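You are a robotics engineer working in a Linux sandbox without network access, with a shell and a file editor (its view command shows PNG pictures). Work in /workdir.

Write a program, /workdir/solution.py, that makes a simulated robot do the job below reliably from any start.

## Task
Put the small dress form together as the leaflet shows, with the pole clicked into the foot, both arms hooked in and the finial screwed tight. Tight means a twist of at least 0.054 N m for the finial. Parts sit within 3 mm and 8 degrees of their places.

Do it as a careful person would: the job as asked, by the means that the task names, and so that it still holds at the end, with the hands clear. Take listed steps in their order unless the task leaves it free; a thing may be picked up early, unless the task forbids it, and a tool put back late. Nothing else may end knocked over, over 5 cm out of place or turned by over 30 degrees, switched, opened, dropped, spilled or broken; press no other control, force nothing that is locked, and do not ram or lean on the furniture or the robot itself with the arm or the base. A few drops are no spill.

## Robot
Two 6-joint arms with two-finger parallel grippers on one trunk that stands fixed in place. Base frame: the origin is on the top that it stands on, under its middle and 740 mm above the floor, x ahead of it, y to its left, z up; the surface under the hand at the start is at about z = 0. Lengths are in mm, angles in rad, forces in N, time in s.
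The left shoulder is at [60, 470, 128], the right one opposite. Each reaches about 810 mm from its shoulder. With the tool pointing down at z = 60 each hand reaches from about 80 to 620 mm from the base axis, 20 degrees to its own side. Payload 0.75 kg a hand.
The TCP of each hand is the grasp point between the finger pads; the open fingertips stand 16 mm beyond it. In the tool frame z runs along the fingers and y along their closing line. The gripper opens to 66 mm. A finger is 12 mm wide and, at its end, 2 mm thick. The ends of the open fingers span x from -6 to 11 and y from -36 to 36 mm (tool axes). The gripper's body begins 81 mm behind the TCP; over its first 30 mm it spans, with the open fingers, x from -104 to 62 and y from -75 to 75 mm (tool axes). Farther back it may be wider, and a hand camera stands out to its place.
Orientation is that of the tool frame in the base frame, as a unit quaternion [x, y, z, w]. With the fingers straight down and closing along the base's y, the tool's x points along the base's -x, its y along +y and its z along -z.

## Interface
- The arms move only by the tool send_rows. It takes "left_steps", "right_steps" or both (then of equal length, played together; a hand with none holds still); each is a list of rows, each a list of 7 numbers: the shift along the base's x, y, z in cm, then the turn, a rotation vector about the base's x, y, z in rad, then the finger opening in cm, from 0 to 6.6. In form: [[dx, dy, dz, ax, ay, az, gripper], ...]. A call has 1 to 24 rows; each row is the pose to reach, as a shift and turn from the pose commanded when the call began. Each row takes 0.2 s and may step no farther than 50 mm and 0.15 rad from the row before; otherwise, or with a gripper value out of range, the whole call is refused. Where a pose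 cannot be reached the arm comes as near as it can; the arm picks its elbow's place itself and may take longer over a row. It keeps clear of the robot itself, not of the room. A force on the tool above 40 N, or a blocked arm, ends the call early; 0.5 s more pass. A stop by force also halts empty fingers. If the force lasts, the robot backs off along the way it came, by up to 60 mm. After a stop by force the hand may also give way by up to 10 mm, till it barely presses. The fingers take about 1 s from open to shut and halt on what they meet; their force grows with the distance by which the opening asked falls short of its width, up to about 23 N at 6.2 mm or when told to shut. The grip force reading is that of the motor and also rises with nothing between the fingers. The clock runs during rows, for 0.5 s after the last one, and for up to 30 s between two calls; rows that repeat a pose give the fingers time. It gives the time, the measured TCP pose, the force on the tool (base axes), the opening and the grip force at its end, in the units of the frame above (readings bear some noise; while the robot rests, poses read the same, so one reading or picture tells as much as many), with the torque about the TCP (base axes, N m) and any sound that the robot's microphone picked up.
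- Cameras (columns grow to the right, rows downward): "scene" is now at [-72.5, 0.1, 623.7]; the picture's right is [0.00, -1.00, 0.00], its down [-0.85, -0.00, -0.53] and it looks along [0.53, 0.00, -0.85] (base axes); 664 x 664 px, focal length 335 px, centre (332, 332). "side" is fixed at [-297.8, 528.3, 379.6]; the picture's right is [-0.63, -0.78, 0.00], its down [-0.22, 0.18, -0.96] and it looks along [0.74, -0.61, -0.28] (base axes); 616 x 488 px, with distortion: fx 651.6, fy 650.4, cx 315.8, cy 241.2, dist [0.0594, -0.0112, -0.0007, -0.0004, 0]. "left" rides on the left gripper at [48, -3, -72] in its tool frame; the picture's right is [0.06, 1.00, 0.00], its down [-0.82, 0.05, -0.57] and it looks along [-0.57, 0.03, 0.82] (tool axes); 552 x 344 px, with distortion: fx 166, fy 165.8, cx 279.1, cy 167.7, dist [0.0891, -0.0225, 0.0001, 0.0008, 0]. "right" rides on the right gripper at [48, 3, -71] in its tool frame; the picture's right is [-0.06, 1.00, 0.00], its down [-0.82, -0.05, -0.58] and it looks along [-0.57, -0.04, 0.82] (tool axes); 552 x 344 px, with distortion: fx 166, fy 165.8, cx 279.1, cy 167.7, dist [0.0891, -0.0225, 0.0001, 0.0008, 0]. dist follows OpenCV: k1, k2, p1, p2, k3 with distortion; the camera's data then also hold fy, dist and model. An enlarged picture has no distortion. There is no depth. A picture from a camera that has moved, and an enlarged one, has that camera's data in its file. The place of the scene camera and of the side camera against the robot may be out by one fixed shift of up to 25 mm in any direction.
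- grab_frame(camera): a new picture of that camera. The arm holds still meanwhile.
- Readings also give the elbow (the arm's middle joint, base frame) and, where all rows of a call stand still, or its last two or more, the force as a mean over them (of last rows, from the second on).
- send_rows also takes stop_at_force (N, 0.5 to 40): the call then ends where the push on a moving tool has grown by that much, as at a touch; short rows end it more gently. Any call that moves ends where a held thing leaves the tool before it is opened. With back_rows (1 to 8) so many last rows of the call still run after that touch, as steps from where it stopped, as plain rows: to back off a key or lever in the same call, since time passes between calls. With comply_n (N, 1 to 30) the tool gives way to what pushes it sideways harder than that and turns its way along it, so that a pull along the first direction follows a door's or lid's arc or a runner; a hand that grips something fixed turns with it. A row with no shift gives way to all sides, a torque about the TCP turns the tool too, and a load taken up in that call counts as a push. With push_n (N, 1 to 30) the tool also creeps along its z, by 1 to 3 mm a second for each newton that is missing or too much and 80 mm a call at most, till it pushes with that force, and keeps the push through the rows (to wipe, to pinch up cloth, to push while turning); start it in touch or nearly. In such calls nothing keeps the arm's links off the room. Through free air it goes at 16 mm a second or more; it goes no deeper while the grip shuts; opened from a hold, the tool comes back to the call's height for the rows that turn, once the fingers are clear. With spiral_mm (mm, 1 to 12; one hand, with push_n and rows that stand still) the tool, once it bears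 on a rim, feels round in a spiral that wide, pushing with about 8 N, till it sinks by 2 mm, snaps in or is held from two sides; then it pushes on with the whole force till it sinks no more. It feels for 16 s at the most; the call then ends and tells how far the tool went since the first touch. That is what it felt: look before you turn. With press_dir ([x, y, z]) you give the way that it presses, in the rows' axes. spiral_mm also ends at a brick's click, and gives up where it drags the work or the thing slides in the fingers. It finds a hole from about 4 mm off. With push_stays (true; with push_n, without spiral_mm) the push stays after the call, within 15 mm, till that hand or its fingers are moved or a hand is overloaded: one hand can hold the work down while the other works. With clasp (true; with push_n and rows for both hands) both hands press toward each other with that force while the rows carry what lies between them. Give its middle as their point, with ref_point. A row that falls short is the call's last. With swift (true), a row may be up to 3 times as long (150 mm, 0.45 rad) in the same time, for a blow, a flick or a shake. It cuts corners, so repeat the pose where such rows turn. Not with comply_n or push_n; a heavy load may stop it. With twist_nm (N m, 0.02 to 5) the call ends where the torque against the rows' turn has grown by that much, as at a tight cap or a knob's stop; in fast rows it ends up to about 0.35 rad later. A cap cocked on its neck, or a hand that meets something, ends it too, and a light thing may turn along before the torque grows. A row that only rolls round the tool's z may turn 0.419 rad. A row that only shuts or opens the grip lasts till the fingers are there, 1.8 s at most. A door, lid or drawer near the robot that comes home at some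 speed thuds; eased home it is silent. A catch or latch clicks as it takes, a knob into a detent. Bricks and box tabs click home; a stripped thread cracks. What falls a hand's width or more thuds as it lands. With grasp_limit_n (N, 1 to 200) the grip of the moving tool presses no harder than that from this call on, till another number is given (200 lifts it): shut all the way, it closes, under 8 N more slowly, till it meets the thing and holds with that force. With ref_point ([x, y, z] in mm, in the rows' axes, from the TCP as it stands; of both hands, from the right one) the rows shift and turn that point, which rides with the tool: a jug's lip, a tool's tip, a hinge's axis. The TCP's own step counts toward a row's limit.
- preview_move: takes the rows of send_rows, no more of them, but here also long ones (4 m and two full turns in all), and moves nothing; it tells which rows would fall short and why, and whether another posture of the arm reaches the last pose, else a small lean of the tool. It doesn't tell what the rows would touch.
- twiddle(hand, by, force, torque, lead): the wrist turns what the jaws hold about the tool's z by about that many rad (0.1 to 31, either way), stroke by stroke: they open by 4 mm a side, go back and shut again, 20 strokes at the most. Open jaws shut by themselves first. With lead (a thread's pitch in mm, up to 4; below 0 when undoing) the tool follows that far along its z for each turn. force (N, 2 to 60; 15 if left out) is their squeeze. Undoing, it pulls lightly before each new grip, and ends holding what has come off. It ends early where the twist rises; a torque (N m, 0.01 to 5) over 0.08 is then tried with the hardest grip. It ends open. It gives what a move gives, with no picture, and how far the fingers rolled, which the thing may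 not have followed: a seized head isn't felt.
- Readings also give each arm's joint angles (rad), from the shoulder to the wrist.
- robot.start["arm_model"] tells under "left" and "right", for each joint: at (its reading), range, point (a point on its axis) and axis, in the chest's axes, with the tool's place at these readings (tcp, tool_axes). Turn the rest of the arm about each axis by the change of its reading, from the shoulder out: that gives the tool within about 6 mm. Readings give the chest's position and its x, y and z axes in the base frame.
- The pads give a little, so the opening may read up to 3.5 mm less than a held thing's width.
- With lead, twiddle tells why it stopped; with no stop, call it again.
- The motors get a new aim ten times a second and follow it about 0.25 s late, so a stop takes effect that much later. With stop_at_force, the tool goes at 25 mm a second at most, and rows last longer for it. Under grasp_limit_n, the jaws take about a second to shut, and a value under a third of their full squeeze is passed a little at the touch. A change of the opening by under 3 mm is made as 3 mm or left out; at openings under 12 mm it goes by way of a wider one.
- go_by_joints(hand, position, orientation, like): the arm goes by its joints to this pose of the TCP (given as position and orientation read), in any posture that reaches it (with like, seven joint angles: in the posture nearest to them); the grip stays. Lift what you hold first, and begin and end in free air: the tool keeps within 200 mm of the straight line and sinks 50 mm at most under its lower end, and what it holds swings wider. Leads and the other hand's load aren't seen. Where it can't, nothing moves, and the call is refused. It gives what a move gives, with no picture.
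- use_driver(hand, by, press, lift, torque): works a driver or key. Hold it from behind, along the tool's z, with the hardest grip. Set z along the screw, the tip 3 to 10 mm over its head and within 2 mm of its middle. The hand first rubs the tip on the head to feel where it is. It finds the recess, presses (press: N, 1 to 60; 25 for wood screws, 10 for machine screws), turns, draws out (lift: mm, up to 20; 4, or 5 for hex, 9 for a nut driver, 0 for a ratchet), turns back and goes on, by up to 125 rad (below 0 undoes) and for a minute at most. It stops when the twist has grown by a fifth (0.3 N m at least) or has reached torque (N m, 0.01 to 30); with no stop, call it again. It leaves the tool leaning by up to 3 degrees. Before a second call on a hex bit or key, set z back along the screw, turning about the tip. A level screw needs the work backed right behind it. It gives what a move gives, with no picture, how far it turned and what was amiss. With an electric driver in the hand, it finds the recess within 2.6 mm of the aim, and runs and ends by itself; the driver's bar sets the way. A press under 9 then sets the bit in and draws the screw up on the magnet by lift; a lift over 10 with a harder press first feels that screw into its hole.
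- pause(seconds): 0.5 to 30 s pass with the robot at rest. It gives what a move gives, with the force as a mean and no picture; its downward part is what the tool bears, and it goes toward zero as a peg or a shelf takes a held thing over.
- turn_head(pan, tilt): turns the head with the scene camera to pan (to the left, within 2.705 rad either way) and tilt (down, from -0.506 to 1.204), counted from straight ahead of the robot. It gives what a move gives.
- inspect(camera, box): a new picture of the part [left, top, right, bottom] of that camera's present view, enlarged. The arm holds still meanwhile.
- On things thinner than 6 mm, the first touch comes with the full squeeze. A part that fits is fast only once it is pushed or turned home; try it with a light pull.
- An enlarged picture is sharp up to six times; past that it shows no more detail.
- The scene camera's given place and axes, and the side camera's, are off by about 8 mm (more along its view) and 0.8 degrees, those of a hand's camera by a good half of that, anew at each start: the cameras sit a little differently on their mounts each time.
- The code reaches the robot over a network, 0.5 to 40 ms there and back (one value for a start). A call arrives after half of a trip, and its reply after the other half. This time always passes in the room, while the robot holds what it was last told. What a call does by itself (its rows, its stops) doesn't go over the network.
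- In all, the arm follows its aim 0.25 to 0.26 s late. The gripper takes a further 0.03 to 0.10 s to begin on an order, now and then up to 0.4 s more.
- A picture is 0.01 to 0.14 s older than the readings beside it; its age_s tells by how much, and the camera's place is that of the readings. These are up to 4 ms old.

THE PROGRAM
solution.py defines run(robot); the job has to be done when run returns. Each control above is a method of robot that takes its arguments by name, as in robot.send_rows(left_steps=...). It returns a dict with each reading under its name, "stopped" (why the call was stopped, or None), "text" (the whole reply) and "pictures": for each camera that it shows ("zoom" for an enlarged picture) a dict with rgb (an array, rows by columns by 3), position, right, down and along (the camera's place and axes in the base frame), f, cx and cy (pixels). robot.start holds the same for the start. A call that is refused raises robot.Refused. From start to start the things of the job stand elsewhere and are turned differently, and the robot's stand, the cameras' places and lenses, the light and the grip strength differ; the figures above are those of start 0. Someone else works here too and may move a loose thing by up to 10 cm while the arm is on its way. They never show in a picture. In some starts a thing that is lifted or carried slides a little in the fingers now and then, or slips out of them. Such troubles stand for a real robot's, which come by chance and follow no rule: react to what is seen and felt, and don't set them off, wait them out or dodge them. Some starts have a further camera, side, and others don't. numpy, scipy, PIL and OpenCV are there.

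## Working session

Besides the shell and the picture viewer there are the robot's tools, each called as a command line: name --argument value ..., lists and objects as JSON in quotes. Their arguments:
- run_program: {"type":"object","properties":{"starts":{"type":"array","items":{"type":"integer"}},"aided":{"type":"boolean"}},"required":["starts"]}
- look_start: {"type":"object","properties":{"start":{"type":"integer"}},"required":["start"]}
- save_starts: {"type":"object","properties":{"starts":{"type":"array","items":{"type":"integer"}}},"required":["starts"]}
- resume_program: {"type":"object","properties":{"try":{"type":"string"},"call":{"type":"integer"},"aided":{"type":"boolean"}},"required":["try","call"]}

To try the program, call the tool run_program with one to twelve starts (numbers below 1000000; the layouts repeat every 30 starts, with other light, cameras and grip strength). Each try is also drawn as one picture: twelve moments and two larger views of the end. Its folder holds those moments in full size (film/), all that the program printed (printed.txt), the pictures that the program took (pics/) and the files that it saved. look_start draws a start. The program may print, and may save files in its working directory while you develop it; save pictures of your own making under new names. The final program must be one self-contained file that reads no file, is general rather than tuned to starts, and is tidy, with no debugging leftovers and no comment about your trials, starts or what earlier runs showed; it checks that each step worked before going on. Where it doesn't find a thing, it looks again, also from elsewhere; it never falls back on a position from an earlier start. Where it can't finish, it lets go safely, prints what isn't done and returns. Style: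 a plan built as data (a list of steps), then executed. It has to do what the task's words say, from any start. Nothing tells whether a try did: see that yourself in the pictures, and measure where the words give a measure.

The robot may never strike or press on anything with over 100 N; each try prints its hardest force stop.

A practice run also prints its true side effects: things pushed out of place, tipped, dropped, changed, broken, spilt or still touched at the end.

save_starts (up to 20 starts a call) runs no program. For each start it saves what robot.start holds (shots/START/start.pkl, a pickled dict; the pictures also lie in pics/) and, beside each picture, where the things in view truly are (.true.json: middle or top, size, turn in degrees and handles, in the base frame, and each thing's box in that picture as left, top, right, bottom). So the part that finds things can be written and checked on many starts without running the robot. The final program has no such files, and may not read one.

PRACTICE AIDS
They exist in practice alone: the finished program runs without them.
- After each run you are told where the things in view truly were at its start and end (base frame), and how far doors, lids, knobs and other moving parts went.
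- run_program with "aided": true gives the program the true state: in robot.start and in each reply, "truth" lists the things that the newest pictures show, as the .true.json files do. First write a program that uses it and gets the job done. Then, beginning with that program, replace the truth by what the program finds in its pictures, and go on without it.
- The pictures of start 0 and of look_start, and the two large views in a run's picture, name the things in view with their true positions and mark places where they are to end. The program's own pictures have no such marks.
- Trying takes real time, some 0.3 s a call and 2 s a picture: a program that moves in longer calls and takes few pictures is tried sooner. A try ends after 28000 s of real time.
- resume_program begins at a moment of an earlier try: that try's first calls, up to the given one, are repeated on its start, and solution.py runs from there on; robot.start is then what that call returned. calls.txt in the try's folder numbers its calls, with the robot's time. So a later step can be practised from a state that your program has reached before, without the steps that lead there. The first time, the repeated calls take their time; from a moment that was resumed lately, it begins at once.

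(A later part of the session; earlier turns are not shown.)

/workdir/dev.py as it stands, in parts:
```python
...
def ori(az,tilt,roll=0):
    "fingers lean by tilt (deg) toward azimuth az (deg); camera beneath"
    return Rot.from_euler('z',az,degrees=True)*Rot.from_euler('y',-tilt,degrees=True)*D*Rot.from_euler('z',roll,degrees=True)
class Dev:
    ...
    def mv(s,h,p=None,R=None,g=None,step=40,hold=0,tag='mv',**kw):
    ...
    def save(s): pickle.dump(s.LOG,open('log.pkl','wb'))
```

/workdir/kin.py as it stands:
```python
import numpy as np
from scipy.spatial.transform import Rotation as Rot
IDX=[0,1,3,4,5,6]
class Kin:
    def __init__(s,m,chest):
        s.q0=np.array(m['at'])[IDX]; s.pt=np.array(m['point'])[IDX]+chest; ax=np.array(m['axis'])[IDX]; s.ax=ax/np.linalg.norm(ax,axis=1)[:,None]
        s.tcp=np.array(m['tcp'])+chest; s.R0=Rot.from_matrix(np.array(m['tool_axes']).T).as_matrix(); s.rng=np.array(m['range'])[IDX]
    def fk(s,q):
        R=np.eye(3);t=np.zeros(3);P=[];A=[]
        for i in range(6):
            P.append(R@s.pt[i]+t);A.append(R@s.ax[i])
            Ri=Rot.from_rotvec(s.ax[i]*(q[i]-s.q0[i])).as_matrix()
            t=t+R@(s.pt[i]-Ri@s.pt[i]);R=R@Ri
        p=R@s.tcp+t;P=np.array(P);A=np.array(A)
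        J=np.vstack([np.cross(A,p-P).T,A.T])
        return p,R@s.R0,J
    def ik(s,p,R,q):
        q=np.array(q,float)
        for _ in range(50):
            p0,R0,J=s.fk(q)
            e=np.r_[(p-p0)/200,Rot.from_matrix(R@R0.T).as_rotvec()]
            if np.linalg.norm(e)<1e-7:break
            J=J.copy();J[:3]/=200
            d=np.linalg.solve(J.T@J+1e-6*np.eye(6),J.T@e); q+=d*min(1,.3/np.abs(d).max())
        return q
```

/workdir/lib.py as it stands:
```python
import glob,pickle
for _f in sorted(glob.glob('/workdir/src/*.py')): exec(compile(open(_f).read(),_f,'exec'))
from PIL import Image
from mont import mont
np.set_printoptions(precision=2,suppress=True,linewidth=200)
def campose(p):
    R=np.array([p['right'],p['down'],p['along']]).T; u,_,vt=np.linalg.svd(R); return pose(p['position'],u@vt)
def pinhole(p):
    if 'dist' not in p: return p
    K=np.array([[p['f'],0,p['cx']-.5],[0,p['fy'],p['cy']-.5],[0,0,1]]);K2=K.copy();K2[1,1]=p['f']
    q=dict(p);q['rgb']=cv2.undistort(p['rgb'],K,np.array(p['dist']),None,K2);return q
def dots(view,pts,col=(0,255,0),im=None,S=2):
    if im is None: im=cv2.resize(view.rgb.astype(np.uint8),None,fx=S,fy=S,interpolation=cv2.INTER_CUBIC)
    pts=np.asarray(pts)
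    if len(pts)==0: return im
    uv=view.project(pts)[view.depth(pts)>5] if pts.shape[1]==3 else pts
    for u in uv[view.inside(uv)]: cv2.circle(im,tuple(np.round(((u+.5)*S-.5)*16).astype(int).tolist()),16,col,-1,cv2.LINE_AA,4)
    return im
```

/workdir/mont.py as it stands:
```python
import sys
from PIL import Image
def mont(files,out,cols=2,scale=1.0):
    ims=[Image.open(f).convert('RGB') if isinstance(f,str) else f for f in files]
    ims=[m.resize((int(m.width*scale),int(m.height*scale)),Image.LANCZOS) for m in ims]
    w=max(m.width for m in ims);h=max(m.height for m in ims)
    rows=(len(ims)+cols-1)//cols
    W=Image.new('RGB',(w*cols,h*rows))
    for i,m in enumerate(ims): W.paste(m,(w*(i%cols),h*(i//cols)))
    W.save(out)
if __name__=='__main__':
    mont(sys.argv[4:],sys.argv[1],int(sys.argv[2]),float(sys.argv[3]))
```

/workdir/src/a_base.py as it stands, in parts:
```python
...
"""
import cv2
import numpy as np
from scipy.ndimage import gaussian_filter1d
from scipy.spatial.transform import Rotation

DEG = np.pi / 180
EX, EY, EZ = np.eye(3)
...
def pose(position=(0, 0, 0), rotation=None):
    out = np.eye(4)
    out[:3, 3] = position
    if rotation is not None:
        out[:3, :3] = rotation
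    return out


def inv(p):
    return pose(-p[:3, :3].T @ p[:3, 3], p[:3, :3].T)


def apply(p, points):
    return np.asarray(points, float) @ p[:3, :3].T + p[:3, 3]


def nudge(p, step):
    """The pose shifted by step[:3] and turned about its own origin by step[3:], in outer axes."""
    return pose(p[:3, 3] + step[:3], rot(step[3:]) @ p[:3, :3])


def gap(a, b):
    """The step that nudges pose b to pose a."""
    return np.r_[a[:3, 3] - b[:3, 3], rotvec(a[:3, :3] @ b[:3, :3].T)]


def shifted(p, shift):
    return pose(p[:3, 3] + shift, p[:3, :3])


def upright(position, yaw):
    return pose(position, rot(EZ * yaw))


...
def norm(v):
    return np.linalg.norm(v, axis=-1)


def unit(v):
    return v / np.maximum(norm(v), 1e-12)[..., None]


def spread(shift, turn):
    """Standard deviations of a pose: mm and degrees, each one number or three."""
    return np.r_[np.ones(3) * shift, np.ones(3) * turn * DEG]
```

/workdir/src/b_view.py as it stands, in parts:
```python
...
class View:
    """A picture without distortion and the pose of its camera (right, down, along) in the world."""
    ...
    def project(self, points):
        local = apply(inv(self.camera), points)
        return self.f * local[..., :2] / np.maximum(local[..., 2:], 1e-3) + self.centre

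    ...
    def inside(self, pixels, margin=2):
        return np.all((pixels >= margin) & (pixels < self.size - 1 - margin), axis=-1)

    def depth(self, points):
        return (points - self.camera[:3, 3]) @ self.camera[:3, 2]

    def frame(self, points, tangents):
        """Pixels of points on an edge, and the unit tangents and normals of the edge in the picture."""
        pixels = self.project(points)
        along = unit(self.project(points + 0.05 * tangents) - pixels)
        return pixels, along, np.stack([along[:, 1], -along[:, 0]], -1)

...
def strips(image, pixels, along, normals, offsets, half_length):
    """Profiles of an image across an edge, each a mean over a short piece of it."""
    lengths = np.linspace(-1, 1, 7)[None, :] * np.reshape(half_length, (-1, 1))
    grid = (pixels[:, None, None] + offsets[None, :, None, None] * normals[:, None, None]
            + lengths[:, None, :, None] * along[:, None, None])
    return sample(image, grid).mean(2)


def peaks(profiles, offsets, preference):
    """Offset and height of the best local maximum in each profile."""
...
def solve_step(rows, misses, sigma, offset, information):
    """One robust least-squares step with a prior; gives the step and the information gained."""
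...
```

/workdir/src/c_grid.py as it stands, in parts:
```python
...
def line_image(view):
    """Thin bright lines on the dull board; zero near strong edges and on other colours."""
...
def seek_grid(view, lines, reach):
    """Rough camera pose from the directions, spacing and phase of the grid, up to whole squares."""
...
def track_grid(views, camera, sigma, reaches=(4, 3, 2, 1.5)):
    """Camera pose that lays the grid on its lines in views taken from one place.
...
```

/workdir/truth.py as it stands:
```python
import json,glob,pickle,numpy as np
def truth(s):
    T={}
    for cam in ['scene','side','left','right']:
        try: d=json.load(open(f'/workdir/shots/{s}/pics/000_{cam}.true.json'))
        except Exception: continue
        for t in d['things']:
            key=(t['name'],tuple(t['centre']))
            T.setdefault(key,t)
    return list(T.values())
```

```bash
cd /workdir; cat > t_kin.py <<'E'
from lib import *
from kin import *
G=pickle.load(open('grid.pkl','rb'))
W=pose([-380,40,0])
def data(s,h):
    L=pickle.load(open(f'runs/007_start{s}/log.pkl','rb'))
    K=Kin(L[0]['r']['arm_model'][h],np.array([0,0,128.]))
    out=[]
    for (ss,i),(cam,c,H,n,sh) in G.items():
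        if ss!=s or cam!=h or n<80: continue
        r=L[i]['last']; q=np.array(r[h+'_joint angles'])[IDX]
        T=pose(r[h+'_position'],Rotation.from_quat(r[h+'_orientation']).as_matrix())
        c0=campose(L[i]['pic'])
        mvs=[j for j in range(i) if L[j]['tag']=='mv']
        qp=np.array(L[mvs[-2]]['r'][h+'_joint angles'])[IDX]
        qc=K.ik(L[i]['cmd'][h][0],Rotation.from_quat(L[i]['cmd'][h][1]).as_matrix(),q)
        out.append(dict(q=q,qp=qp,qc=qc,T=T,c0=c0,c=inv(W)@c,H=H,K=K,M=inv(T)@c0))
    return out
if __name__=='__main__':
  for s in (0,31,4):
    for h in('left','right'):
        D=data(s,h)
        print(s,h,len(D),'mount',D[0]['M'][:3,3],np.std([d['M'][:3,3] for d in D],0))
        # per-sample joint error assuming perfect mount
        E=[]
        for d in D:
            p,R,J=d['K'].fk(d['q']); Jc=J.copy(); Jc[:3]+=np.cross(J[3:].T,d['c0'][:3,3]-p).T
            d['Jc']=Jc; d['g']=gap(d['c'],d['c0'])
        for name in('const','grav','grav+dir','grav+lag'):
            A=[];b=[]
            for d in D:
                p,R,J=d['K'].fk(d['q']); Jc=d['Jc']; T=d['T']
                com=apply(T,[-25,0,-110]); Jm=J[:3]+np.cross(J[3:].T,com-p).T; tau=-Jm[2]/100
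                Mt=np.zeros((6,6));Mt[:3,:3]=R;Mt[3:,3:]=R
                cols=[Jc*.05,np.eye(6)*spread(3,.3),Mt*spread(4,.5)]
                if name!='const': cols.append(Jc*tau*.03)
                if 'dir' in name: cols.append(Jc*np.tanh((d['q']-d['qp'])/.02)*.02)
                if 'lag' in name: cols.append(Jc*(d['qc']-d['q'])*1)
                Lw=np.linalg.cholesky(np.linalg.inv(np.linalg.inv(d['H'])+np.diag(spread(.5,.15)**2))).T
                d['A']=np.hstack(cols);A.append(Lw@d['A']);b.append(Lw@d['g'])
            A=np.vstack(A);b=np.concatenate(b)
            x=np.linalg.solve(A.T@A+np.eye(A.shape[1]),A.T@b)
            r=np.array([d['g']-d['A']@x for d in D])
            print('  ',name,'rms',r[:,:3].std(0),r[:,3:].std(0)/DEG,'| off',x[:6]*.05/DEG,'grav',x[18:24]*.03/DEG,'x',x[24:30]*(.02/DEG if 'dir' in name else 1))
E
python3 t_kin.py
```

```text
0 left 25 mount [ 47.06  -2.75 -71.99] [0.25 0.17 0.18]
   const rms [0.47 0.66 0.43] [0.1  0.11 0.06] | off [-1.67 -0.47  0.16  5.51 -1.41 -4.32] grav [] x []
   grav rms [0.44 0.65 0.4 ] [0.1  0.11 0.06] | off [-1.69 -0.3   0.26  5.44 -1.38 -4.29] grav [ 0.   -0.03 -0.05  0.28  0.13 -0.2 ] x []
   grav+dir rms [0.45 0.59 0.37] [0.12 0.1  0.06] | off [-1.69 -0.27  0.29  5.45 -1.41 -4.3 ] grav [ 0.   -0.05 -0.03  0.18  0.09  0.18] x [ 0.01 -0.01 -0.07 -0.03 -0.01 -0.02]
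   grav+lag rms [0.45 0.61 0.41] [0.1  0.11 0.06] | off [-1.69 -0.22  0.2   5.44 -1.37 -4.28] grav [ 0.   -0.04 -0.04  0.28  0.14 -0.08] x [-0. -0. -0.  0. -0.  0.]
0 right 26 mount [ 47.37   2.57 -71.82] [0.22 0.16 0.17]
   const rms [0.83 1.27 2.02] [0.39 0.22 0.15] | off [-1.1  -0.51 -0.01  4.15 -2.42 -0.52] grav [] x []
   grav rms [0.77 1.19 1.83] [0.35 0.22 0.13] | off [-1.04 -0.69 -2.1   4.26 -2.33 -0.55] grav [ 0.    0.08  0.65 -0.27 -0.26 -1.09] x []
   grav+dir rms [0.79 1.19 1.77] [0.32 0.23 0.12] | off [-0.98 -1.08 -2.05  4.19 -2.24 -0.57] grav [ 0.    0.14  0.58 -0.34 -0.25 -0.29] x [ 0.02  0.03  0.1  -0.   -0.1   0.06]
   grav+lag rms [0.87 1.21 1.74] [0.31 0.21 0.13] | off [-1.08 -0.76 -2.15  4.26 -2.43 -0.73] grav [ 0.    0.09  0.64 -0.25 -0.35 -1.77] x [-0.01  0.   -0.   -0.13  0.02  0.  ]
31 left 23 mount [ 46.91  -2.46 -72.12] [0.19 0.44 0.23]
   const rms [0.34 0.54 0.44] [0.11 0.09 0.03] | off [-0.12 -0.09  0.12  0.87 -0.65  2.19] grav [] x []
   grav rms [0.34 0.54 0.45] [0.11 0.09 0.03] | off [-0.12 -0.11  0.02  0.86 -0.63  2.2 ] grav [ 0.    0.01  0.04  0.02 -0.07 -0.06] x []
   grav+dir rms [0.32 0.5  0.41] [0.11 0.08 0.04] | off [-0.11 -0.13  0.12  0.9  -0.64  2.18] grav [ 0.    0.    0.03 -0.04 -0.01  0.2 ] x [ 0.04 -0.01 -0.04 -0.02  0.01 -0.01]
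   grav+lag rms [0.34 0.48 0.45] [0.1  0.09 0.05] | off [-0.12 -0.08 -0.02  0.88 -0.56  2.19] grav [ 0.    0.    0.04  0.02 -0.09  0.08] x [-0.01 -0.   -0.    0.   -0.    0.  ]
31 right 26 mount [ 47.06   3.04 -71.75] [0.22 0.26 0.16]
   const rms [0.46 0.38 0.39] [0.07 0.08 0.04] | off [ 0.04 -0.28  0.3  -0.94 -2.2   1.3 ] grav [] x []
   grav rms [0.47 0.39 0.39] [0.07 0.07 0.04] | off [ 0.07 -0.43  0.42 -0.97 -2.19  1.32] grav [ 0.    0.02 -0.03  0.08  0.06 -0.05] x []
   grav+dir rms [0.47 0.38 0.37] [0.07 0.07 0.04] | off [ 0.07 -0.44  0.47 -0.98 -2.18  1.32] grav [ 0.    0.02 -0.04  0.12  0.03 -0.09] x [ 0.01  0.   -0.02  0.03 -0.02 -0.  ]
   grav+lag rms [0.46 0.39 0.38] [0.07 0.07 0.04] | off [ 0.06 -0.47  0.44 -0.97 -2.17  1.32] grav [ 0.    0.03 -0.03  0.09  0.04 -0.08] x [-0.  0.  0. -0.  0.  0.]
4 left 21 mount [ 46.33  -3.34 -69.92] [0.21 0.32 0.19]
   const rms [0.47 0.56 0.54] [0.09 0.07 0.03] | off [-0.11 -0.09  0.12  0.05  1.72 -0.19] grav [] x []
   grav rms [0.41 0.54 0.54] [0.09 0.07 0.03] | off [-0.17  0.29  0.11  0.04  1.7  -0.21] grav [ 0.   -0.06 -0.04  0.04  0.03  0.16] x []
   grav+dir rms [0.41 0.51 0.46] [0.1  0.07 0.03] | off [-0.17  0.26  0.38  0.08  1.69 -0.21] grav [ 0.   -0.06 -0.09 -0.08  0.06  0.36] x [ 0.04 -0.05 -0.07 -0.03 -0.02 -0.  ]
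   grav+lag rms [0.41 0.53 0.53] [0.09 0.07 0.03] | off [-0.18  0.34  0.13  0.04  1.71 -0.17] grav [ 0.   -0.07 -0.04  0.05  0.07  0.33] x [-0. -0.  0.  0.  0.  0.]
4 right 23 mount [ 47.74   2.71 -71.78] [0.18 0.23 0.32]
   const rms [0.69 0.42 0.55] [0.07 0.1  0.04] | off [-1.09 -0.26 -0.14  3.01  1.14  0.06] grav [] x []
   grav rms [0.67 0.43 0.55] [0.06 0.09 0.05] | off [-1.11 -0.15 -0.19  3.04  1.13  0.05] grav [ 0.   -0.02  0.01 -0.19 -0.24 -0.06] x []
   grav+dir rms [0.67 0.42 0.53] [0.06 0.09 0.05] | off [-1.12 -0.1  -0.13  3.03  1.11  0.05] grav [ 0.   -0.03  0.   -0.2  -0.28 -0.11] x [ 0.01 -0.01 -0.04  0.   -0.01 -0.  ]
   grav+lag rms [0.66 0.41 0.55] [0.06 0.1  0.04] | off [-1.12 -0.16 -0.18  3.04  1.12  0.05] grav [ 0.   -0.02  0.01 -0.19 -0.26 -0.27] x [-0.   -0.   -0.   -0.03 -0.    0.  ]
```

```bash
cd /workdir
cat > solution.py <<'E'
import sys; sys.path.insert(0,'/workdir')
from dev import *
from kin import *
def run(robot):
    d=Dev(robot); K={h:Kin(robot.start['arm_model'][h],np.array([0,0,128.])) for h in('left','right')}
    d.mv('left',[260,330,330],D); d.mv('right',[260,-330,330],D)
    out=[]
    for h,p,az in(('left',[330,0,300],-90),('right',[260,0,300],90),('right',[250,-200,120],40)):
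        d.mv(h,p,ori(az,0))
        q0=K[h].ik(d.cmd[h][0],d.cmd[h][1].as_matrix(),np.array(d.last[h+'_joint angles'])[IDX])
        x=0
        for s in [2]*6+[-1]*24+[1]*24+[-3]*8+[3]*8:
            x+=s
            q=q0+x*np.array([2,3,3,3,3,3])*1e-3*np.array([1,1,-1,1,1,1])
            pp,R,_=K[h].fk(q)
            r=d.mv(h,pp,Rot.from_matrix(R))
            out.append((q,np.array(r[h+'_joint angles'])[IDX]))
        d.mv(h,[260,330*(1 if h=='left' else -1),330],D)
    np.save('sweep.npy',np.array(out))
E
```

```text
(no output)
```

run_program --starts '[0,4]'

```text
start 0: the program ran to its end; ended at 167 s after 218 calls; force stops 0; side effects: none; picture: runs/008_start0/film.png
truly, at the start (base frame, mm): wooden stem middle [264.0, -187.0, 24.0], turned -42.0 degrees; hip block middle [299.0, 101.0, 28.0], turned -6.0 degrees; waist block middle [415.0, -185.0, 23.0], turned -173.0 degrees; chest block middle [374.0, -325.0, 26.0], turned -173.0 degrees; shoulder block middle [427.0, 264.0, 23.0], turned -36.0 degrees; neck block middle [147.0, -103.0, 11.0], turned -35.0 degrees; neck plate middle [258.0, 272.0, 14.0], turned -148.0 degrees; padded arm middle [280.0, -42.0, 17.0], turned 0.0 degrees; padded arm middle [466.0, -38.0, 17.0], turned -180.0 degrees; square pole middle [485.0, 95.0, 123.0], turned -90.0 degrees; finial middle [418.0, 115.0, 22.0], turned -101.0 degrees; dress form foot middle [380.0, -40.0, 32.0], turned -90.0 degrees; brown project board middle [470.0, -40.0, 19.0], turned -90.0 degrees; leaflet middle [634.0, -40.0, 142.0], turned -90.0 degrees
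truly, at the end (base frame, mm): wooden stem middle [264.0, -187.0, 24.0], turned -42.0 degrees; hip block middle [299.0, 101.0, 28.0], turned -6.0 degrees; waist block middle [415.0, -185.0, 23.0], turned -173.0 degrees; chest block middle [374.0, -325.0, 26.0], turned -173.0 degrees; shoulder block middle [427.0, 264.0, 23.0], turned -36.0 degrees; neck block middle [147.0, -103.0, 11.0], turned -35.0 degrees; neck plate middle [258.0, 272.0, 14.0], turned -148.0 degrees; padded arm middle [280.0, -42.0, 17.0], turned 0.0 degrees; padded arm middle [466.0, -38.0, 17.0], turned -180.0 degrees; square pole middle [485.0, 95.0, 123.0], turned -90.0 degrees; finial middle [418.0, 115.0, 22.0], turned -101.0 degrees

start 4: the program ran to its end; ended at 175 s after 218 calls; force stops 0; side effects: none; picture: runs/008_start4/film.png
truly, at the start (base frame, mm): wooden stem middle [314.0, -144.0, 24.0], turned 104.0 degrees; hip block middle [296.0, 212.0, 28.0], turned 121.0 degrees; waist block middle [417.0, -158.0, 23.0], turned 14.0 degrees; chest block middle [429.0, -261.0, 26.0], turned 126.0 degrees; shoulder block middle [421.0, 258.0, 23.0], turned 53.0 degrees; neck block middle [119.0, 51.0, 11.0], turned -153.0 degrees; neck plate middle [501.0, -161.0, 14.0], turned 98.0 degrees; padded arm middle [280.0, -42.0, 17.0], turned 0.0 degrees; padded arm middle [466.0, -38.0, 17.0], turned -180.0 degrees; square pole middle [485.0, 95.0, 123.0], turned -90.0 degrees; finial middle [395.0, 82.0, 22.0], turned 19.0 degrees; dress form foot middle [380.0, -40.0, 32.0], turned -90.0 degrees; brown project board middle [470.0, -40.0, 19.0], turned -90.0 degrees; leaflet middle [634.0, -40.0, 142.0], turned -90.0 degrees
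truly, at the end (base frame, mm): wooden stem middle [314.0, -144.0, 24.0], turned 104.0 degrees; hip block middle [296.0, 212.0, 28.0], turned 121.0 degrees; waist block middle [417.0, -158.0, 23.0], turned 14.0 degrees; chest block middle [429.0, -261.0, 26.0], turned 126.0 degrees; shoulder block middle [421.0, 258.0, 23.0], turned 53.0 degrees; neck block middle [119.0, 51.0, 11.0], turned -153.0 degrees; neck plate middle [501.0, -161.0, 14.0], turned 98.0 degrees; padded arm middle [280.0, -42.0, 17.0], turned 0.0 degrees; padded arm middle [466.0, -38.0, 17.0], turned -180.0 degrees; square pole middle [485.0, 95.0, 123.0], turned -90.0 degrees; finial middle [395.0, 82.0, 22.0], turned 19.0 degrees
```

```bash
cd /workdir; python3 -c "import matplotlib" ; cat > plot.py <<'E'
import numpy as np,cv2
def plot(series,W=300,H=220,title=''):
    im=np.full((H,W,3),255,np.uint8); allp=np.vstack(series); lo=allp.min(0);hi=allp.max(0);sp=np.maximum(hi-lo,1e-9)
    cols=[(200,0,0),(0,130,0),(0,0,200),(200,120,0),(120,0,160),(0,140,140)]
    for s,c in zip(series,cols*5):
        p=((s-lo)/sp*[W-20,-(H-40)]+[10,H-10]).astype(np.int32); cv2.polylines(im,[p],False,c,1,cv2.LINE_AA)
        for q in p: cv2.circle(im,tuple(q.tolist()),1,c,-1)
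    cv2.putText(im,f'{title} x[{lo[0]:.0f},{hi[0]:.0f}] y[{lo[1]:.1f},{hi[1]:.1f}]',(2,14),0,.42,(0,0,0),1,cv2.LINE_AA); return im
E
python3 - <<'E'
from plot import *
from PIL import Image
from mont import mont
P=[]
for s in(0,4):
    A=np.load(f'runs/008_start{s}/sweep.npy')*1000
    for k in range(3):
        a=A[70*k:70*k+70]
        for j in range(6): P.append(Image.fromarray(plot([np.c_[a[:,0,j]-a[0,0,j],a[:,0,j]-a[:,1,j]]],title=f'j{j}',H=170)))
mont(P,'m1.png',6,1)
E
```

```text
Traceback (most recent call last):
  File "<string>", line 1, in <module>
    import matplotlib
ModuleNotFoundError: No module named 'matplotlib'
```

View /workdir/m1.png

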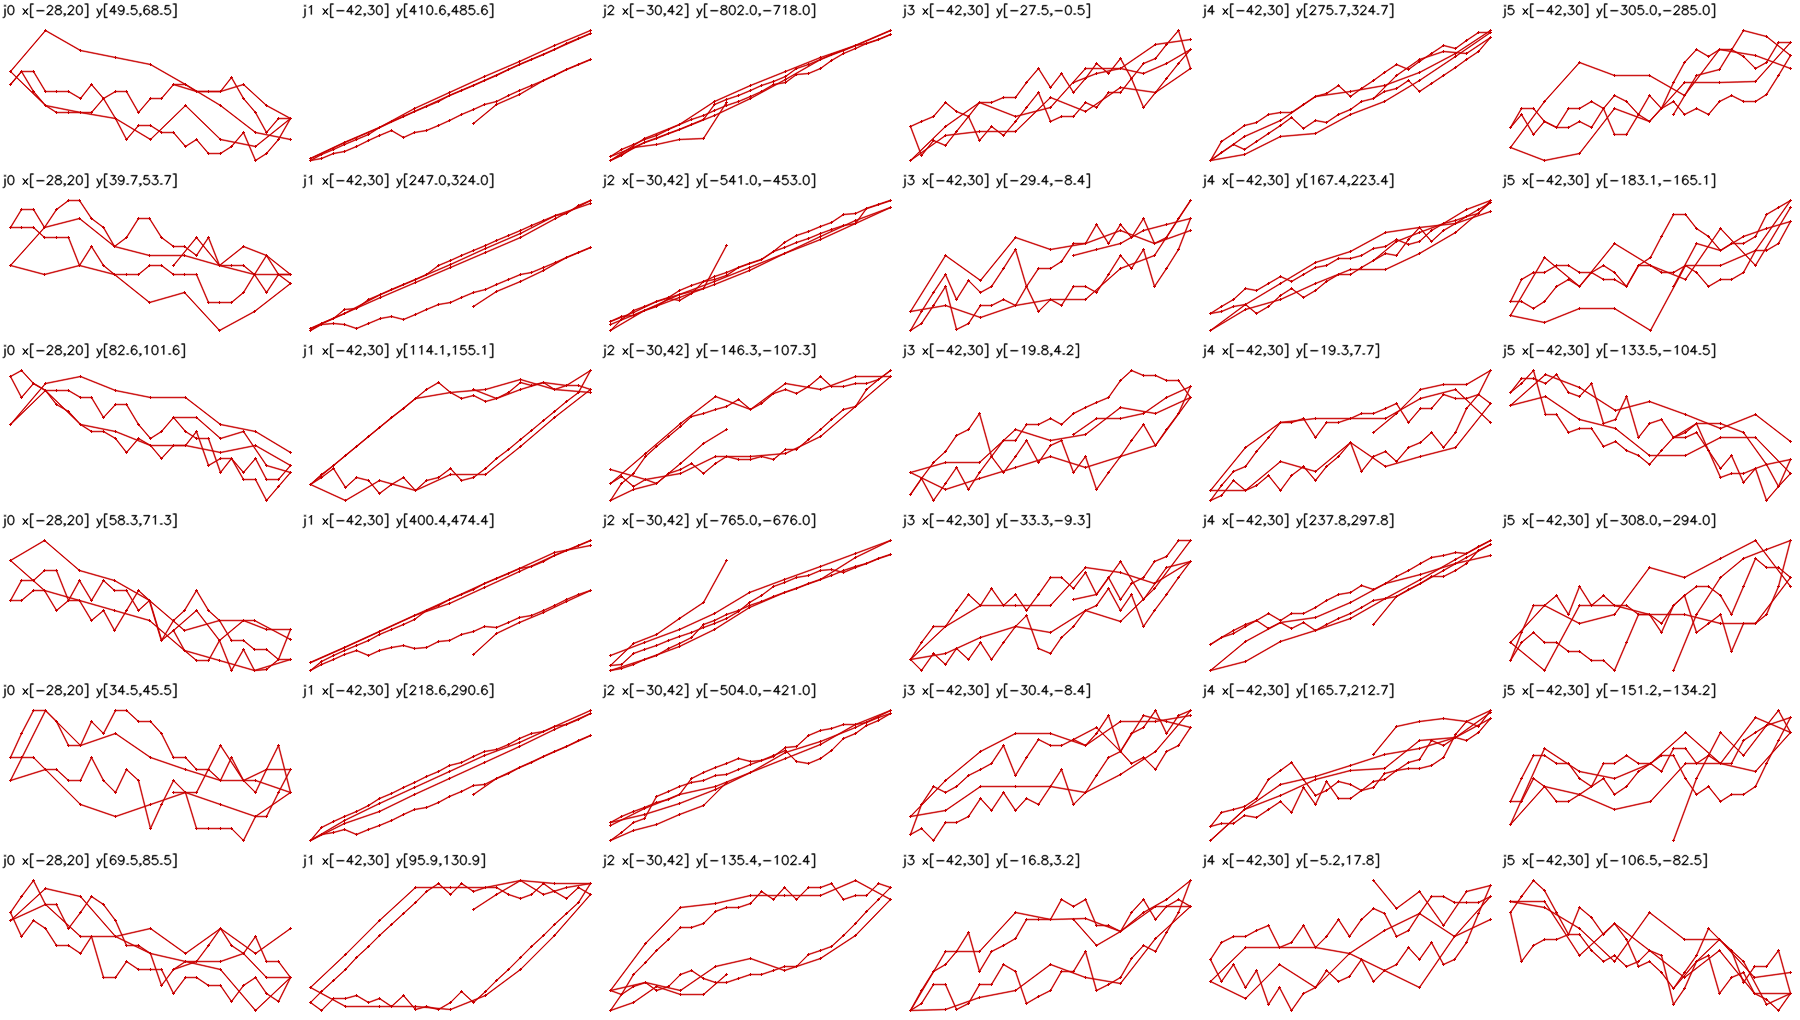

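```bash
cd /workdir
cat > src/d_shape.py <<'E'
# ---------------------------------------------------------------- shapes and their edges

class Hull:
    """A convex body as half-spaces."""

    def __init__(self, corners):
        self.corners = np.asarray(corners, float)
        planes = ConvexHull(self.corners).equations
        self.planes = planes[np.unique(np.round(planes, 3), axis=0, return_index=True)[1]]
        self.middle = (self.corners.min(0) + self.corners.max(0)) / 2
        self.radius = norm(self.corners - self.middle).max()

    def at(self, p):
        moved = copy.copy(self)
        normals = self.planes[:, :3] @ p[:3, :3].T
        moved.planes = np.c_[normals, self.planes[:, 3] - normals @ p[:3, 3]]
        moved.corners, moved.middle = apply(p, self.corners), apply(p, self.middle)
        return moved

    def distance(self, points):
        """Never more than the true distance; below zero inside."""
        return (points @ self.planes[:, :3].T + self.planes[:, 3]).max(-1)

    def hides(self, eye, points, grow):
        start = self.planes[:, :3] @ eye + self.planes[:, 3] - grow
        rate = (points - eye) @ self.planes[:, :3].T
        cross = -start / np.where(np.abs(rate) < 1e-9, 1e-9, rate)
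        enter = np.where(rate < 0, cross, 0).max(1)
        leave = np.where(rate >= 0, cross, 1).min(1)
        return np.maximum(enter, 0) < np.minimum(leave, 1)


def box(x, y, z):
    return Hull([(a, b, c) for a in x for b in y for c in z])


def ring(z, a, b, count):
    angles = (np.arange(count) + 0.5) * 2 * np.pi / count
    stretch = np.sqrt(2) if count == 4 else 1
    return np.c_[a * stretch * np.cos(angles), b * stretch * np.sin(angles), np.full(count, z)]


def cylinder(centre, radius, low, high):
    return Hull(np.vstack([ring(z, radius * 1.04, radius * 1.04, 12) for z in (low, high)]) + [*centre[:2], 0])


def cuts(length):
    return max(1, int(round(length / 2.5)))


class Shape:
    """A rigid thing as convex hulls and as the edge pieces that a picture can show of it.

    Each piece has a point, a tangent, the normals of the two faces that meet there, the way to its
    darker side (or zeros), whether it shows also inside the outline, and a weight.
    """

    def __init__(self):
        self.pieces, self.hulls = np.zeros((0, 17)), []

    def edge(self, place, start, end, normals, dark=(0, 0, 0), sharp=True, weight=1.0):
        count, turn = cuts(norm(end - start)), place[:3, :3]
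        rest = np.r_[turn @ unit(end - start), turn @ normals[0], turn @ normals[1], turn @ dark, sharp, weight]
        points = apply(place, start + (np.arange(count)[:, None] + 0.5) / count * (end - start))
        self.pieces = np.vstack([self.pieces, np.c_[points, np.tile(rest, (count, 1))]])

    def loft(self, rings, count=48, place=np.eye(4), rims=(0.5, 1.0)):
        """A body through rings (z, half length, half width); rims weighs its lower and upper edge."""
        corners = np.array([ring(*r, count) for r in rings])
        after = np.roll(corners, -1, 1)
        faces = unit(np.cross(after[1:] - corners[:-1], corners[1:] - after[:-1]))
        faces = np.concatenate([np.tile(-EZ, (1, count, 1)), faces, np.tile(EZ, (1, count, 1))])
        for k in range(len(rings)):
            rim = {0: rims[0], len(rings) - 1: rims[1]}.get(k)
            for i in range(count):
                if rim != 0:
                    self.edge(place, corners[k, i], after[k, i], (faces[k, i], faces[k + 1, i]),
                              sharp=rim is not None, weight=rim or 1.0)
                if k:
                    self.edge(place, corners[k - 1, i], corners[k, i], (faces[k, i - 1], faces[k, i]), sharp=False)
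        self.hulls.append(Hull(apply(place, np.vstack([ring(*r, min(count, 16)) for r in rings]))))
        return self

    def band(self, rings, low, high, count=48, place=np.eye(4)):
        """A dark band round a loft."""
        z, a, b = np.array(rings, float).T
        for level, dark in ((low, EZ), (high, -EZ)):
            here, above = (ring(h, np.interp(h, z, a), np.interp(h, z, b), count) for h in (level, level + 0.1))
            for i in range(count):
                normal = unit(np.cross(here[i] - here[i - 1], above[i] - here[i]))
                self.edge(place, here[i - 1], here[i], (normal, normal), dark)
        return self

    def hole(self, x, z, width, facing=1):
        corners = ring(z, width / 2, width / 2, 4)
        for i in range(4):
            inward = -unit((corners[i - 1] + corners[i]) * (1, 1, 0))
            self.edge(pose((x, 0, 0)), corners[i - 1], corners[i], (facing * EZ,) * 2, inward, weight=2.0)
        return self

    def showing(self, eye):
        """Which pieces show from an eye given in the shape's own frame."""
        points = self.pieces[:, :3]
        first, second = (np.sum(self.pieces[:, k:k + 3] * (eye - points), 1) / norm(eye - points) for k in (6, 9))
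        outline = (first > 0) != (second > 0)
        shows = np.where(self.pieces[:, 15] > 0, np.maximum(first, second) > 0.12, outline)
        if len(self.hulls) > 1:
            for hull in self.hulls:
                shows[shows] = ~hull.hides(eye, points[shows], -0.4)
        return shows


def seen_pieces(shape, place, view, blockers):
    """Indices, world points, tangents and dark sides of the pieces that a view can show."""
    eye = view.camera[:3, 3]
    index = np.nonzero(shape.showing(apply(inv(place), eye)))[0]
    points = apply(place, shape.pieces[index, :3])
    keep = view.inside(view.project(points), 4) & (view.depth(points) > 10)
    for hull in blockers:
        keep[keep] = ~hull.hides(eye, points[keep], 0.7)
    pieces, turn = shape.pieces[index[keep]], place[:3, :3].T
    return index[keep], points[keep], pieces[:, 3:6] @ turn, pieces[:, 12:15] @ turn


def find_edges(view, points, tangents, dark, reach):
    """For each piece the picture's normal, the offset of the best edge along it, and its strength."""
    pixels, along, normals = view.frame(points, tangents)
    scale = view.f / view.depth(points)
    step = max(0.5, reach / 14)
    offsets = np.arange(-np.ceil(reach / step) - 3, np.ceil(reach / step) + 4) * step
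    profile = strips(view.rgb, pixels, along, normals, offsets, np.clip(0.9 * scale, 1, 5))
    slope = gaussian_filter1d(profile, 1.6, axis=1, order=1, mode="nearest") / step
    level = gaussian_filter1d(profile.mean(2), 5, axis=1, mode="nearest") + 30
    side = np.sign(np.sum(view.slopes(points, normals) * dark, 1))[:, None]
    strength = norm(slope) / np.sqrt(3) * (side * slope.mean(2) <= 0)
    preference = np.exp(-(offsets / reach) ** 2) / level / np.sqrt(strength / level + 0.02)
    miss, height = peaks(strength, offsets, preference)
    return normals, miss, height * step * 2 / level.mean(1)


class Fit:
    """A fitted pose, the share of the expected edges that were there, and their number."""

    def __init__(self, place, share, count, covariance):
        self.place, self.share, self.count, self.covariance = place, share, count, covariance


def fit_shape(shape, views, guess, sigma, blockers=(), reaches=(4, 2.5, 1.5, 0.8, 0.5), prior=None, slack=0.3):
    """Pose that lays a shape's edges on those in the views, searched within reaches (mm).

    Each camera may stand off its given place by about slack (mm).
    """
    place, prior = guess, guess if prior is None else prior
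    shifts = np.zeros((len(views), 3))
    information = np.diag(1 / np.r_[sigma, np.full(shifts.size, slack)] ** 2)
    result = Fit(guess, 0.0, 0, np.diag(sigma ** 2))
    for reach in reaches:
        rows, misses, sigmas, tried = [], [], [], 0
        for k, view in enumerate(views):
            index, points, tangents, dark = seen_pieces(shape, shifted(place, shifts[k]), view, blockers)
            if len(index) < 3:
                continue
            scale = view.f / view.depth(points).mean()
            normals, miss, strength = find_edges(view, points, tangents, dark, max(1.5, reach * scale))
            good = strength > 0.012
            slopes = view.slopes(points[good], normals[good])
            row = np.zeros((good.sum(), len(information)))
            row[:, :6] = np.c_[slopes, np.cross(points[good] - place[:3, 3], slopes)]
            row[:, 6 + 3 * k:9 + 3 * k] = slopes
            rows.append(row)
            misses.append(miss[good])
            noise = np.hypot(0.35, 0.1 * scale * max(1, reach)) * np.sqrt(1 + 0.03 / strength[good])
            sigmas.append(noise / np.sqrt(shape.pieces[index[good], 16]))
            tried += len(index)
        if sum(map(len, misses)) < 6:
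            return Fit(guess, 0.0, 0, np.diag(sigma ** 2))
        rows, misses, sigmas = map(np.concatenate, (rows, misses, sigmas))
        step, gained = solve_step(rows, misses, sigmas, np.r_[gap(place, prior), shifts.ravel()], information)
        place, shifts = nudge(place, step[:6]), shifts + step[6:].reshape(-1, 3)
        count = int(np.sum(np.abs(misses - rows @ step) < 1.5 * sigmas))
        result = Fit(place, count / tried, count, np.linalg.inv(gained + information)[:6, :6])
    return result
E
python3 - <<'E'
s=open('/workdir/src/a_base.py').read()
s=s.replace("import cv2\n","import copy\n\nimport cv2\n").replace("from scipy.spatial.transform","from scipy.spatial import ConvexHull\nfrom scipy.spatial.transform")
open('/workdir/src/a_base.py','w').write(s)
E
cat >> lib.py <<'E'
def overlay(view,shape,place,blockers=(),im=None,S=2,col=(0,255,0)):
    return dots(view,seen_pieces(shape,place,view,blockers)[1],col,im,S)
def crop(view,im,pts,S=2,pad=25,size=400):
    uv=(view.project(pts)+.5)*S; lo=uv.min(0)-pad;hi=uv.max(0)+pad;c=(lo+hi)/2;h=(hi-lo).max()/2
    return Image.fromarray(im).crop(tuple(int(x) for x in(*(c-h),*(c+h)))).resize((size,size),Image.LANCZOS)
E
cat > t_views.py <<'E'
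from lib import *
L=pickle.load(open('runs/006_start0/log.pkl','rb'))
W=pose([-380,40,0]); out={}
for i,e in enumerate(L):
    if not e['tag'].startswith(('z ','sc ')): continue
    c0=W@campose(e['pic'])
    if i>42: c0=inv(upright([7,-3,0],-.8*DEG))@c0
    vs=[View(e['pic'],c0)]
    if e['tag'][0]=='z':
        vs.append(View(pinhole(L[i-1]['pic']),c0))
        c0=nudge(c0,np.r_[-4,0,0,np.array([-4.5,3,-1] if 'left' in e['tag'] else [4.7,2.7,-2])*DEG])
        for v in vs:v.camera=c0
        best=None
        for v in vs:
            v.camera=c0
            c=seek_grid(v,line_image(v)[0],4*DEG)
            if c is None: continue
            r=track_grid(vs,c,spread(10,3),(6,4,3,2,1.5))
            if best is None or r[2]>best[2]: best=r
        if best is None: continue
        c,H,n,sh=best
    else: c,H,n,sh=track_grid(vs,nudge(c0,np.r_[-10.45,3.1,15.6,np.array([.16,.075,-.275])*DEG]),spread(.3,.03),(6,4,3,2,1.5))
    g=gap(c,c0); print(i,e['tag'],n,round(sh,2),g[:3],g[3:]/DEG)
    out[e['tag']+('2' if e['tag'] in out else '')]=(e['pic'],c,n)
pickle.dump(out,open('views0.pkl','wb'))
E
python3 t_views.py
```

```text
4 sc wooden stem 152 0.93 [-10.6    3.41  16.1 ] [ 0.15  0.08 -0.28]
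5 sc hip block 177 0.86 [-10.31   2.84  16.14] [ 0.17  0.11 -0.27]
6 sc waist block 234 0.82 [-10.49   3.3   16.18] [ 0.16  0.1  -0.28]
7 sc chest block 138 0.85 [-10.42   2.91  15.47] [ 0.16  0.07 -0.28]
8 sc shoulder block 140 0.83 [-10.3    3.31  15.38] [ 0.15  0.07 -0.29]
9 sc neck block 33 1.0 [-10.45   3.13  15.62] [ 0.16  0.07 -0.27]
10 sc neck plate 64 0.8 [-10.4    3.16  15.5 ] [ 0.15  0.07 -0.28]
11 sc padded arm 138 0.75 [-10.06   2.99  14.96] [ 0.16  0.08 -0.28]
12 sc padded arm2 145 0.72 [-10.32   3.02  14.9 ] [ 0.16  0.05 -0.27]
13 sc square pole 124 0.83 [-10.59   3.13  15.88] [ 0.15  0.08 -0.28]
14 sc finial 210 0.82 [-10.5    3.07  16.16] [ 0.15  0.1  -0.28]
15 sc dress form foot 189 0.79 [-10.47   2.99  14.8 ] [ 0.16  0.04 -0.27]
16 sc poletop 45 0.92 [-10.28   3.12  15.52] [ 0.15  0.07 -0.28]
17 sc holder 181 0.81 [-10.83   3.05  16.11] [ 0.15  0.08 -0.28]
20 z left hip block 0 225 0.67 [0.45 0.62 1.41] [-0.09  0.52 -0.06]
23 z left hip block 35 184 0.46 [ 1.71  2.52 -2.14] [3.65 0.05 1.64]
27 z left shoulder block 0 223 0.66 [ 0.31  0.05 -2.42] [-1.24 -2.03  0.21]
30 z left shoulder block 35 206 0.58 [ 4.89  2.38 -1.23] [ 2.17 -3.53  2.74]
34 z left neck plate 0 150 0.5 [-1.64 -3.56 -2.05] [-0.5  -0.97  0.83]
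37 z left neck plate 35 94 0.44 [-2.86 -1.75 -3.16] [ 3.2  -0.39  1.79]
41 z left finial 0 201 0.77 [-5.92  4.87 -0.25] [-0.9  -0.55 -0.08]
44 z left finial 35 207 0.77 [ 2.65  1.83 -0.11] [-0.99 -0.59 -0.64]
49 z right wooden stem 0 165 0.55 [-3.33  4.71 -0.71] [-0.68 -0.33 -0.7 ]
52 z right wooden stem 35 126 0.62 [-2.38  5.78  2.15] [-1.44  0.37 -1.16]
56 z right waist block 0 272 0.75 [-0.98  1.26 -2.71] [-0.18 -1.64 -0.5 ]
59 z right waist block 35 193 0.53 [4.87 0.09 1.81] [-1.79 -2.43 -2.39]
63 z right chest block 0 148 0.59 [-0.73  3.56 -5.01] [-0.24 -3.15 -0.99]
66 z right chest block 35 196 0.47 [ 4.59 -2.37  0.88] [-2.85 -3.56 -3.01]
70 z right neck block 0 61 0.25 [ -2.41  -5.38 -13.16] [-0.61 -1.33  0.16]
73 z right neck block 35 58 0.43 [-7.34  3.1  -0.01] [-3.92  2.31 -0.76]
77 z right dress form foot 0 165 0.46 [-0.63  0.91 -0.91] [-0.44 -0.26  0.42]
80 z right dress form foot 35 138 0.36 [2.15 3.12 2.18] [-1.12 -0.29 -1.09]
84 z right padded arm 0 175 0.57 [-1.56  3.45 -0.19] [-0.79  0.09 -0.21]
87 z right padded arm 35 140 0.4 [-1.76  4.52  1.32] [-1.93  0.89 -0.74]
```

```bash
cd /workdir; cat > t_shape.py <<'E'
from lib import *
import lib,sys
from truth import truth
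V=pickle.load(open('views0.pkl','rb'))
_c=lib.cuts; CUT=[];pos=[0]
def cuts2(l):
    if pos[0]>=len(CUT): CUT.append(_c(l))
    pos[0]+=1; return CUT[pos[0]-1]
def blk(rings,band=None,holes=((0,10),)):
    s=Shape().loft(rings)
    if band: s.band(rings,*band)
    for x,w in holes: s.hole(x,rings[-1][0],w)
    return s
X90=lambda p:pose(p,rot(EY*np.pi/2))
M={
'wooden stem':(lambda p:blk([(0,p[0],p[0]),(p[1],p[2],p[2]),(30,p[3],p[3])],None,[(0,p[4])]),[12,12,16,12,10]),
'hip block':(lambda p:blk([(0,p[0],p[1]),(p[2],p[3],p[4]),(38,p[5],p[6])],(p[7],p[8]),[(0,p[9])]),[41,28,17,42,29,39,27,16,19,10]),
'waist block':(lambda p:blk([(0,p[0],p[1]),(27,p[2],p[3])],(p[4],p[5]),[(0,p[6])]),[39,27,31,22,22,25,10]),
'chest block':(lambda p:blk([(0,p[0],p[1]),(34,p[2],p[3])],(p[4],p[5]),[(0,p[6])]),[31,22,40,28,26,29,10]),
'shoulder block':(lambda p:blk([(0,p[0],p[1]),(p[2],p[3],p[4]),(27,p[5],p[6])],None,[(0,p[7]),(p[8],p[9]),(-p[8],p[9])]),[40,28,17,44,24,42,17,10,30,7.5]),
'neck block':(lambda p:blk([(0,p[0],p[1]),(22,p[2],p[3])],None,[(0,p[4])]),[16.5,15.5,12,12,10]),
'neck plate':(lambda p:blk([(0,p[0],p[0]),(p[1],p[0],p[0])],None,[(0,p[2])]),[13.5,9,10]),
'finial':(lambda p:Shape().loft([(0,p[0],p[0]),(5,p[1],p[1]),(10,p[2],p[2]),(15,p[3],p[3]),(20,p[4],p[4]),(25,p[5],p[5])],rims=(.5,0)),[9,12.5,13.5,13,10,4]),
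'dress form foot':(lambda p:Shape().loft([(0,p[0],p[0]),(p[1],66,66),(p[2],p[3],p[3]),(12,40,40)],96,rims=(.5,0)).loft([(12,p[4],p[4]),(45,p[4],p[4])],4,rims=(0,1)).hole(0,45,p[5]),[65,5,9,62,13,10]),
}
def refine(make,p0,views,place,blockers=(),psig=2,reaches=(3,2,1.5,1,.7,.5,.4,.4),sig=spread([3,3,.1],[.2,.2,5])):
    CUT.clear(); lib.cuts=cuts2; p=np.array(p0,float); n=len(p); sh=np.zeros((len(views),3)); prior=place
    def mk(p): pos[0]=0; return make(p)
    for reach in reaches:
        s=mk(p); ds=[(mk(p+.01*e).pieces[:,:3]-s.pieces[:,:3])/.01 for e in np.eye(n)]
        R=[];m=[];sg=[]
        for k,v in enumerate(views):
            idx,pts,tg,dk=seen_pieces(s,shifted(place,sh[k]),v,blockers[k] if blockers else ())
            if len(idx)<3: continue
            sc=v.f/v.depth(pts).mean(); nr,ms,st=find_edges(v,pts,tg,dk,max(1.5,reach*sc)); g=st>.012
            sl=v.slopes(pts[g],nr[g]); row=np.zeros((g.sum(),6+n+sh.size))
            row[:,:6]=np.c_[sl,np.cross(pts[g]-place[:3,3],sl)]
            for j in range(n): row[:,6+j]=np.sum(sl*(ds[j][idx[g]]@place[:3,:3].T),1)
            row[:,6+n+3*k:9+n+3*k]=sl
            R.append(row);m.append(ms[g]);sg.append(np.hypot(.35,.1*sc*max(1,reach))*np.sqrt(1+.03/st[g])/np.sqrt(s.pieces[idx[g],16]))
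        inf=np.diag(1/np.r_[sig,np.full(n,psig),np.full(sh.size,.15)]**2)
        st,H=solve_step(np.vstack(R),np.concatenate(m),np.concatenate(sg),np.r_[gap(place,prior),p-p0,sh.ravel()],inf)
        place=nudge(place,st[:6]);p+=st[6:6+n];sh+=st[6+n:].reshape(-1,3)
    s=mk(p); lib.cuts=_c
    return p,np.sqrt(np.diag(np.linalg.inv(H+inf)))[6:6+n],place,sh,s
if __name__=='__main__':
    ims=[]
    for t in truth(0):
        nm=t['name']
        if nm not in M: continue
        views=[View(p,c) for k,(p,c,n) in V.items() if nm in k and n>(30 if k[0]=='s' else 90)]
        place=upright(np.r_[np.array(t['centre'][:2])-[380,-40],t['foot_top_z'][0]],t['yaw']*DEG)
        p,sd,pl,sh,s=refine(*M[nm],views,place)
        print(nm,p,'\n    sd',sd,gap(pl,place)[:3],gap(pl,place)[3:]/DEG,np.abs(sh).max().round(2))
        for v,d in zip(views,sh): ims.append(crop(v,overlay(v,s,shifted(pl,d),S=3),apply(pl,s.pieces[:,:3]),3,size=330))
    mont(ims,'m1.png',6,1)
E
python3 t_shape.py
```

```text
wooden stem [13.04 11.77 15.93 12.02  9.64] 
    sd [0.05 0.13 0.02 0.02 0.03] [0.01 0.08 0.07] [-0.09  0.01  0.34] 0.12
hip block [41.13 27.8  19.82 42.2  29.09 39.12 27.04 18.57 20.84  9.63] 
    sd [0.06 0.07 0.23 0.05 0.03 0.04 0.02 0.07 0.06 0.04] [ 0.23 -0.04  0.03] [-0.05  0.06 -0.58] 0.13
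waist block [39.08 27.07 31.2  22.1  22.48 24.77  9.58] 
    sd [0.06 0.04 0.04 0.02 0.03 0.03 0.04] [-0.16  0.15  0.06] [0.  0.2 0. ] 0.26
chest block [31.11 22.04 39.98 28.02 23.92 26.6   9.56] 
    sd [0.08 0.07 0.04 0.02 0.08 0.07 0.04] [-0.   0.7  0. ] [ 0.01 -0.08 -0.34] 0.77
shoulder block [39.88 27.98 15.97 43.95 22.95 43.02 15.99  9.61 30.99  6.62] 
    sd [0.06 0.04 0.21 0.06 0.1  0.04 0.02 0.04 0.03 0.03] [ 0.08 -0.17  0.02] [0.04 0.   0.23] 0.22
neck block [16.49 15.64 12.03 12.03  9.61] 
    sd [0.11 0.07 0.05 0.04 0.06] [ 0.6   0.41 -0.  ] [ 0.11 -0.13 -0.45] 0.0
neck plate [13.49  8.99  9.67] 
    sd [0.02 0.05 0.03] [ 0.13 -0.32  0.04] [ 0.09 -0.11 -0.22] 0.22
finial [ 9.76 12.78 13.24 13.44 10.88  4.  ] 
    sd [0.21 0.05 0.05 0.03 0.07 2.  ] [-0.89  0.22 -0.04] [ 0.06 -0.04 -0.67] 0.3
dress form foot [64.96  8.77 10.94 65.06 13.83  9.74] 
    sd [0.05 0.1  0.09 0.06 0.01 0.04] [ 0.31  0.21 -0.24] [ 0.01 -0.05 -0.2 ] 0.27
```

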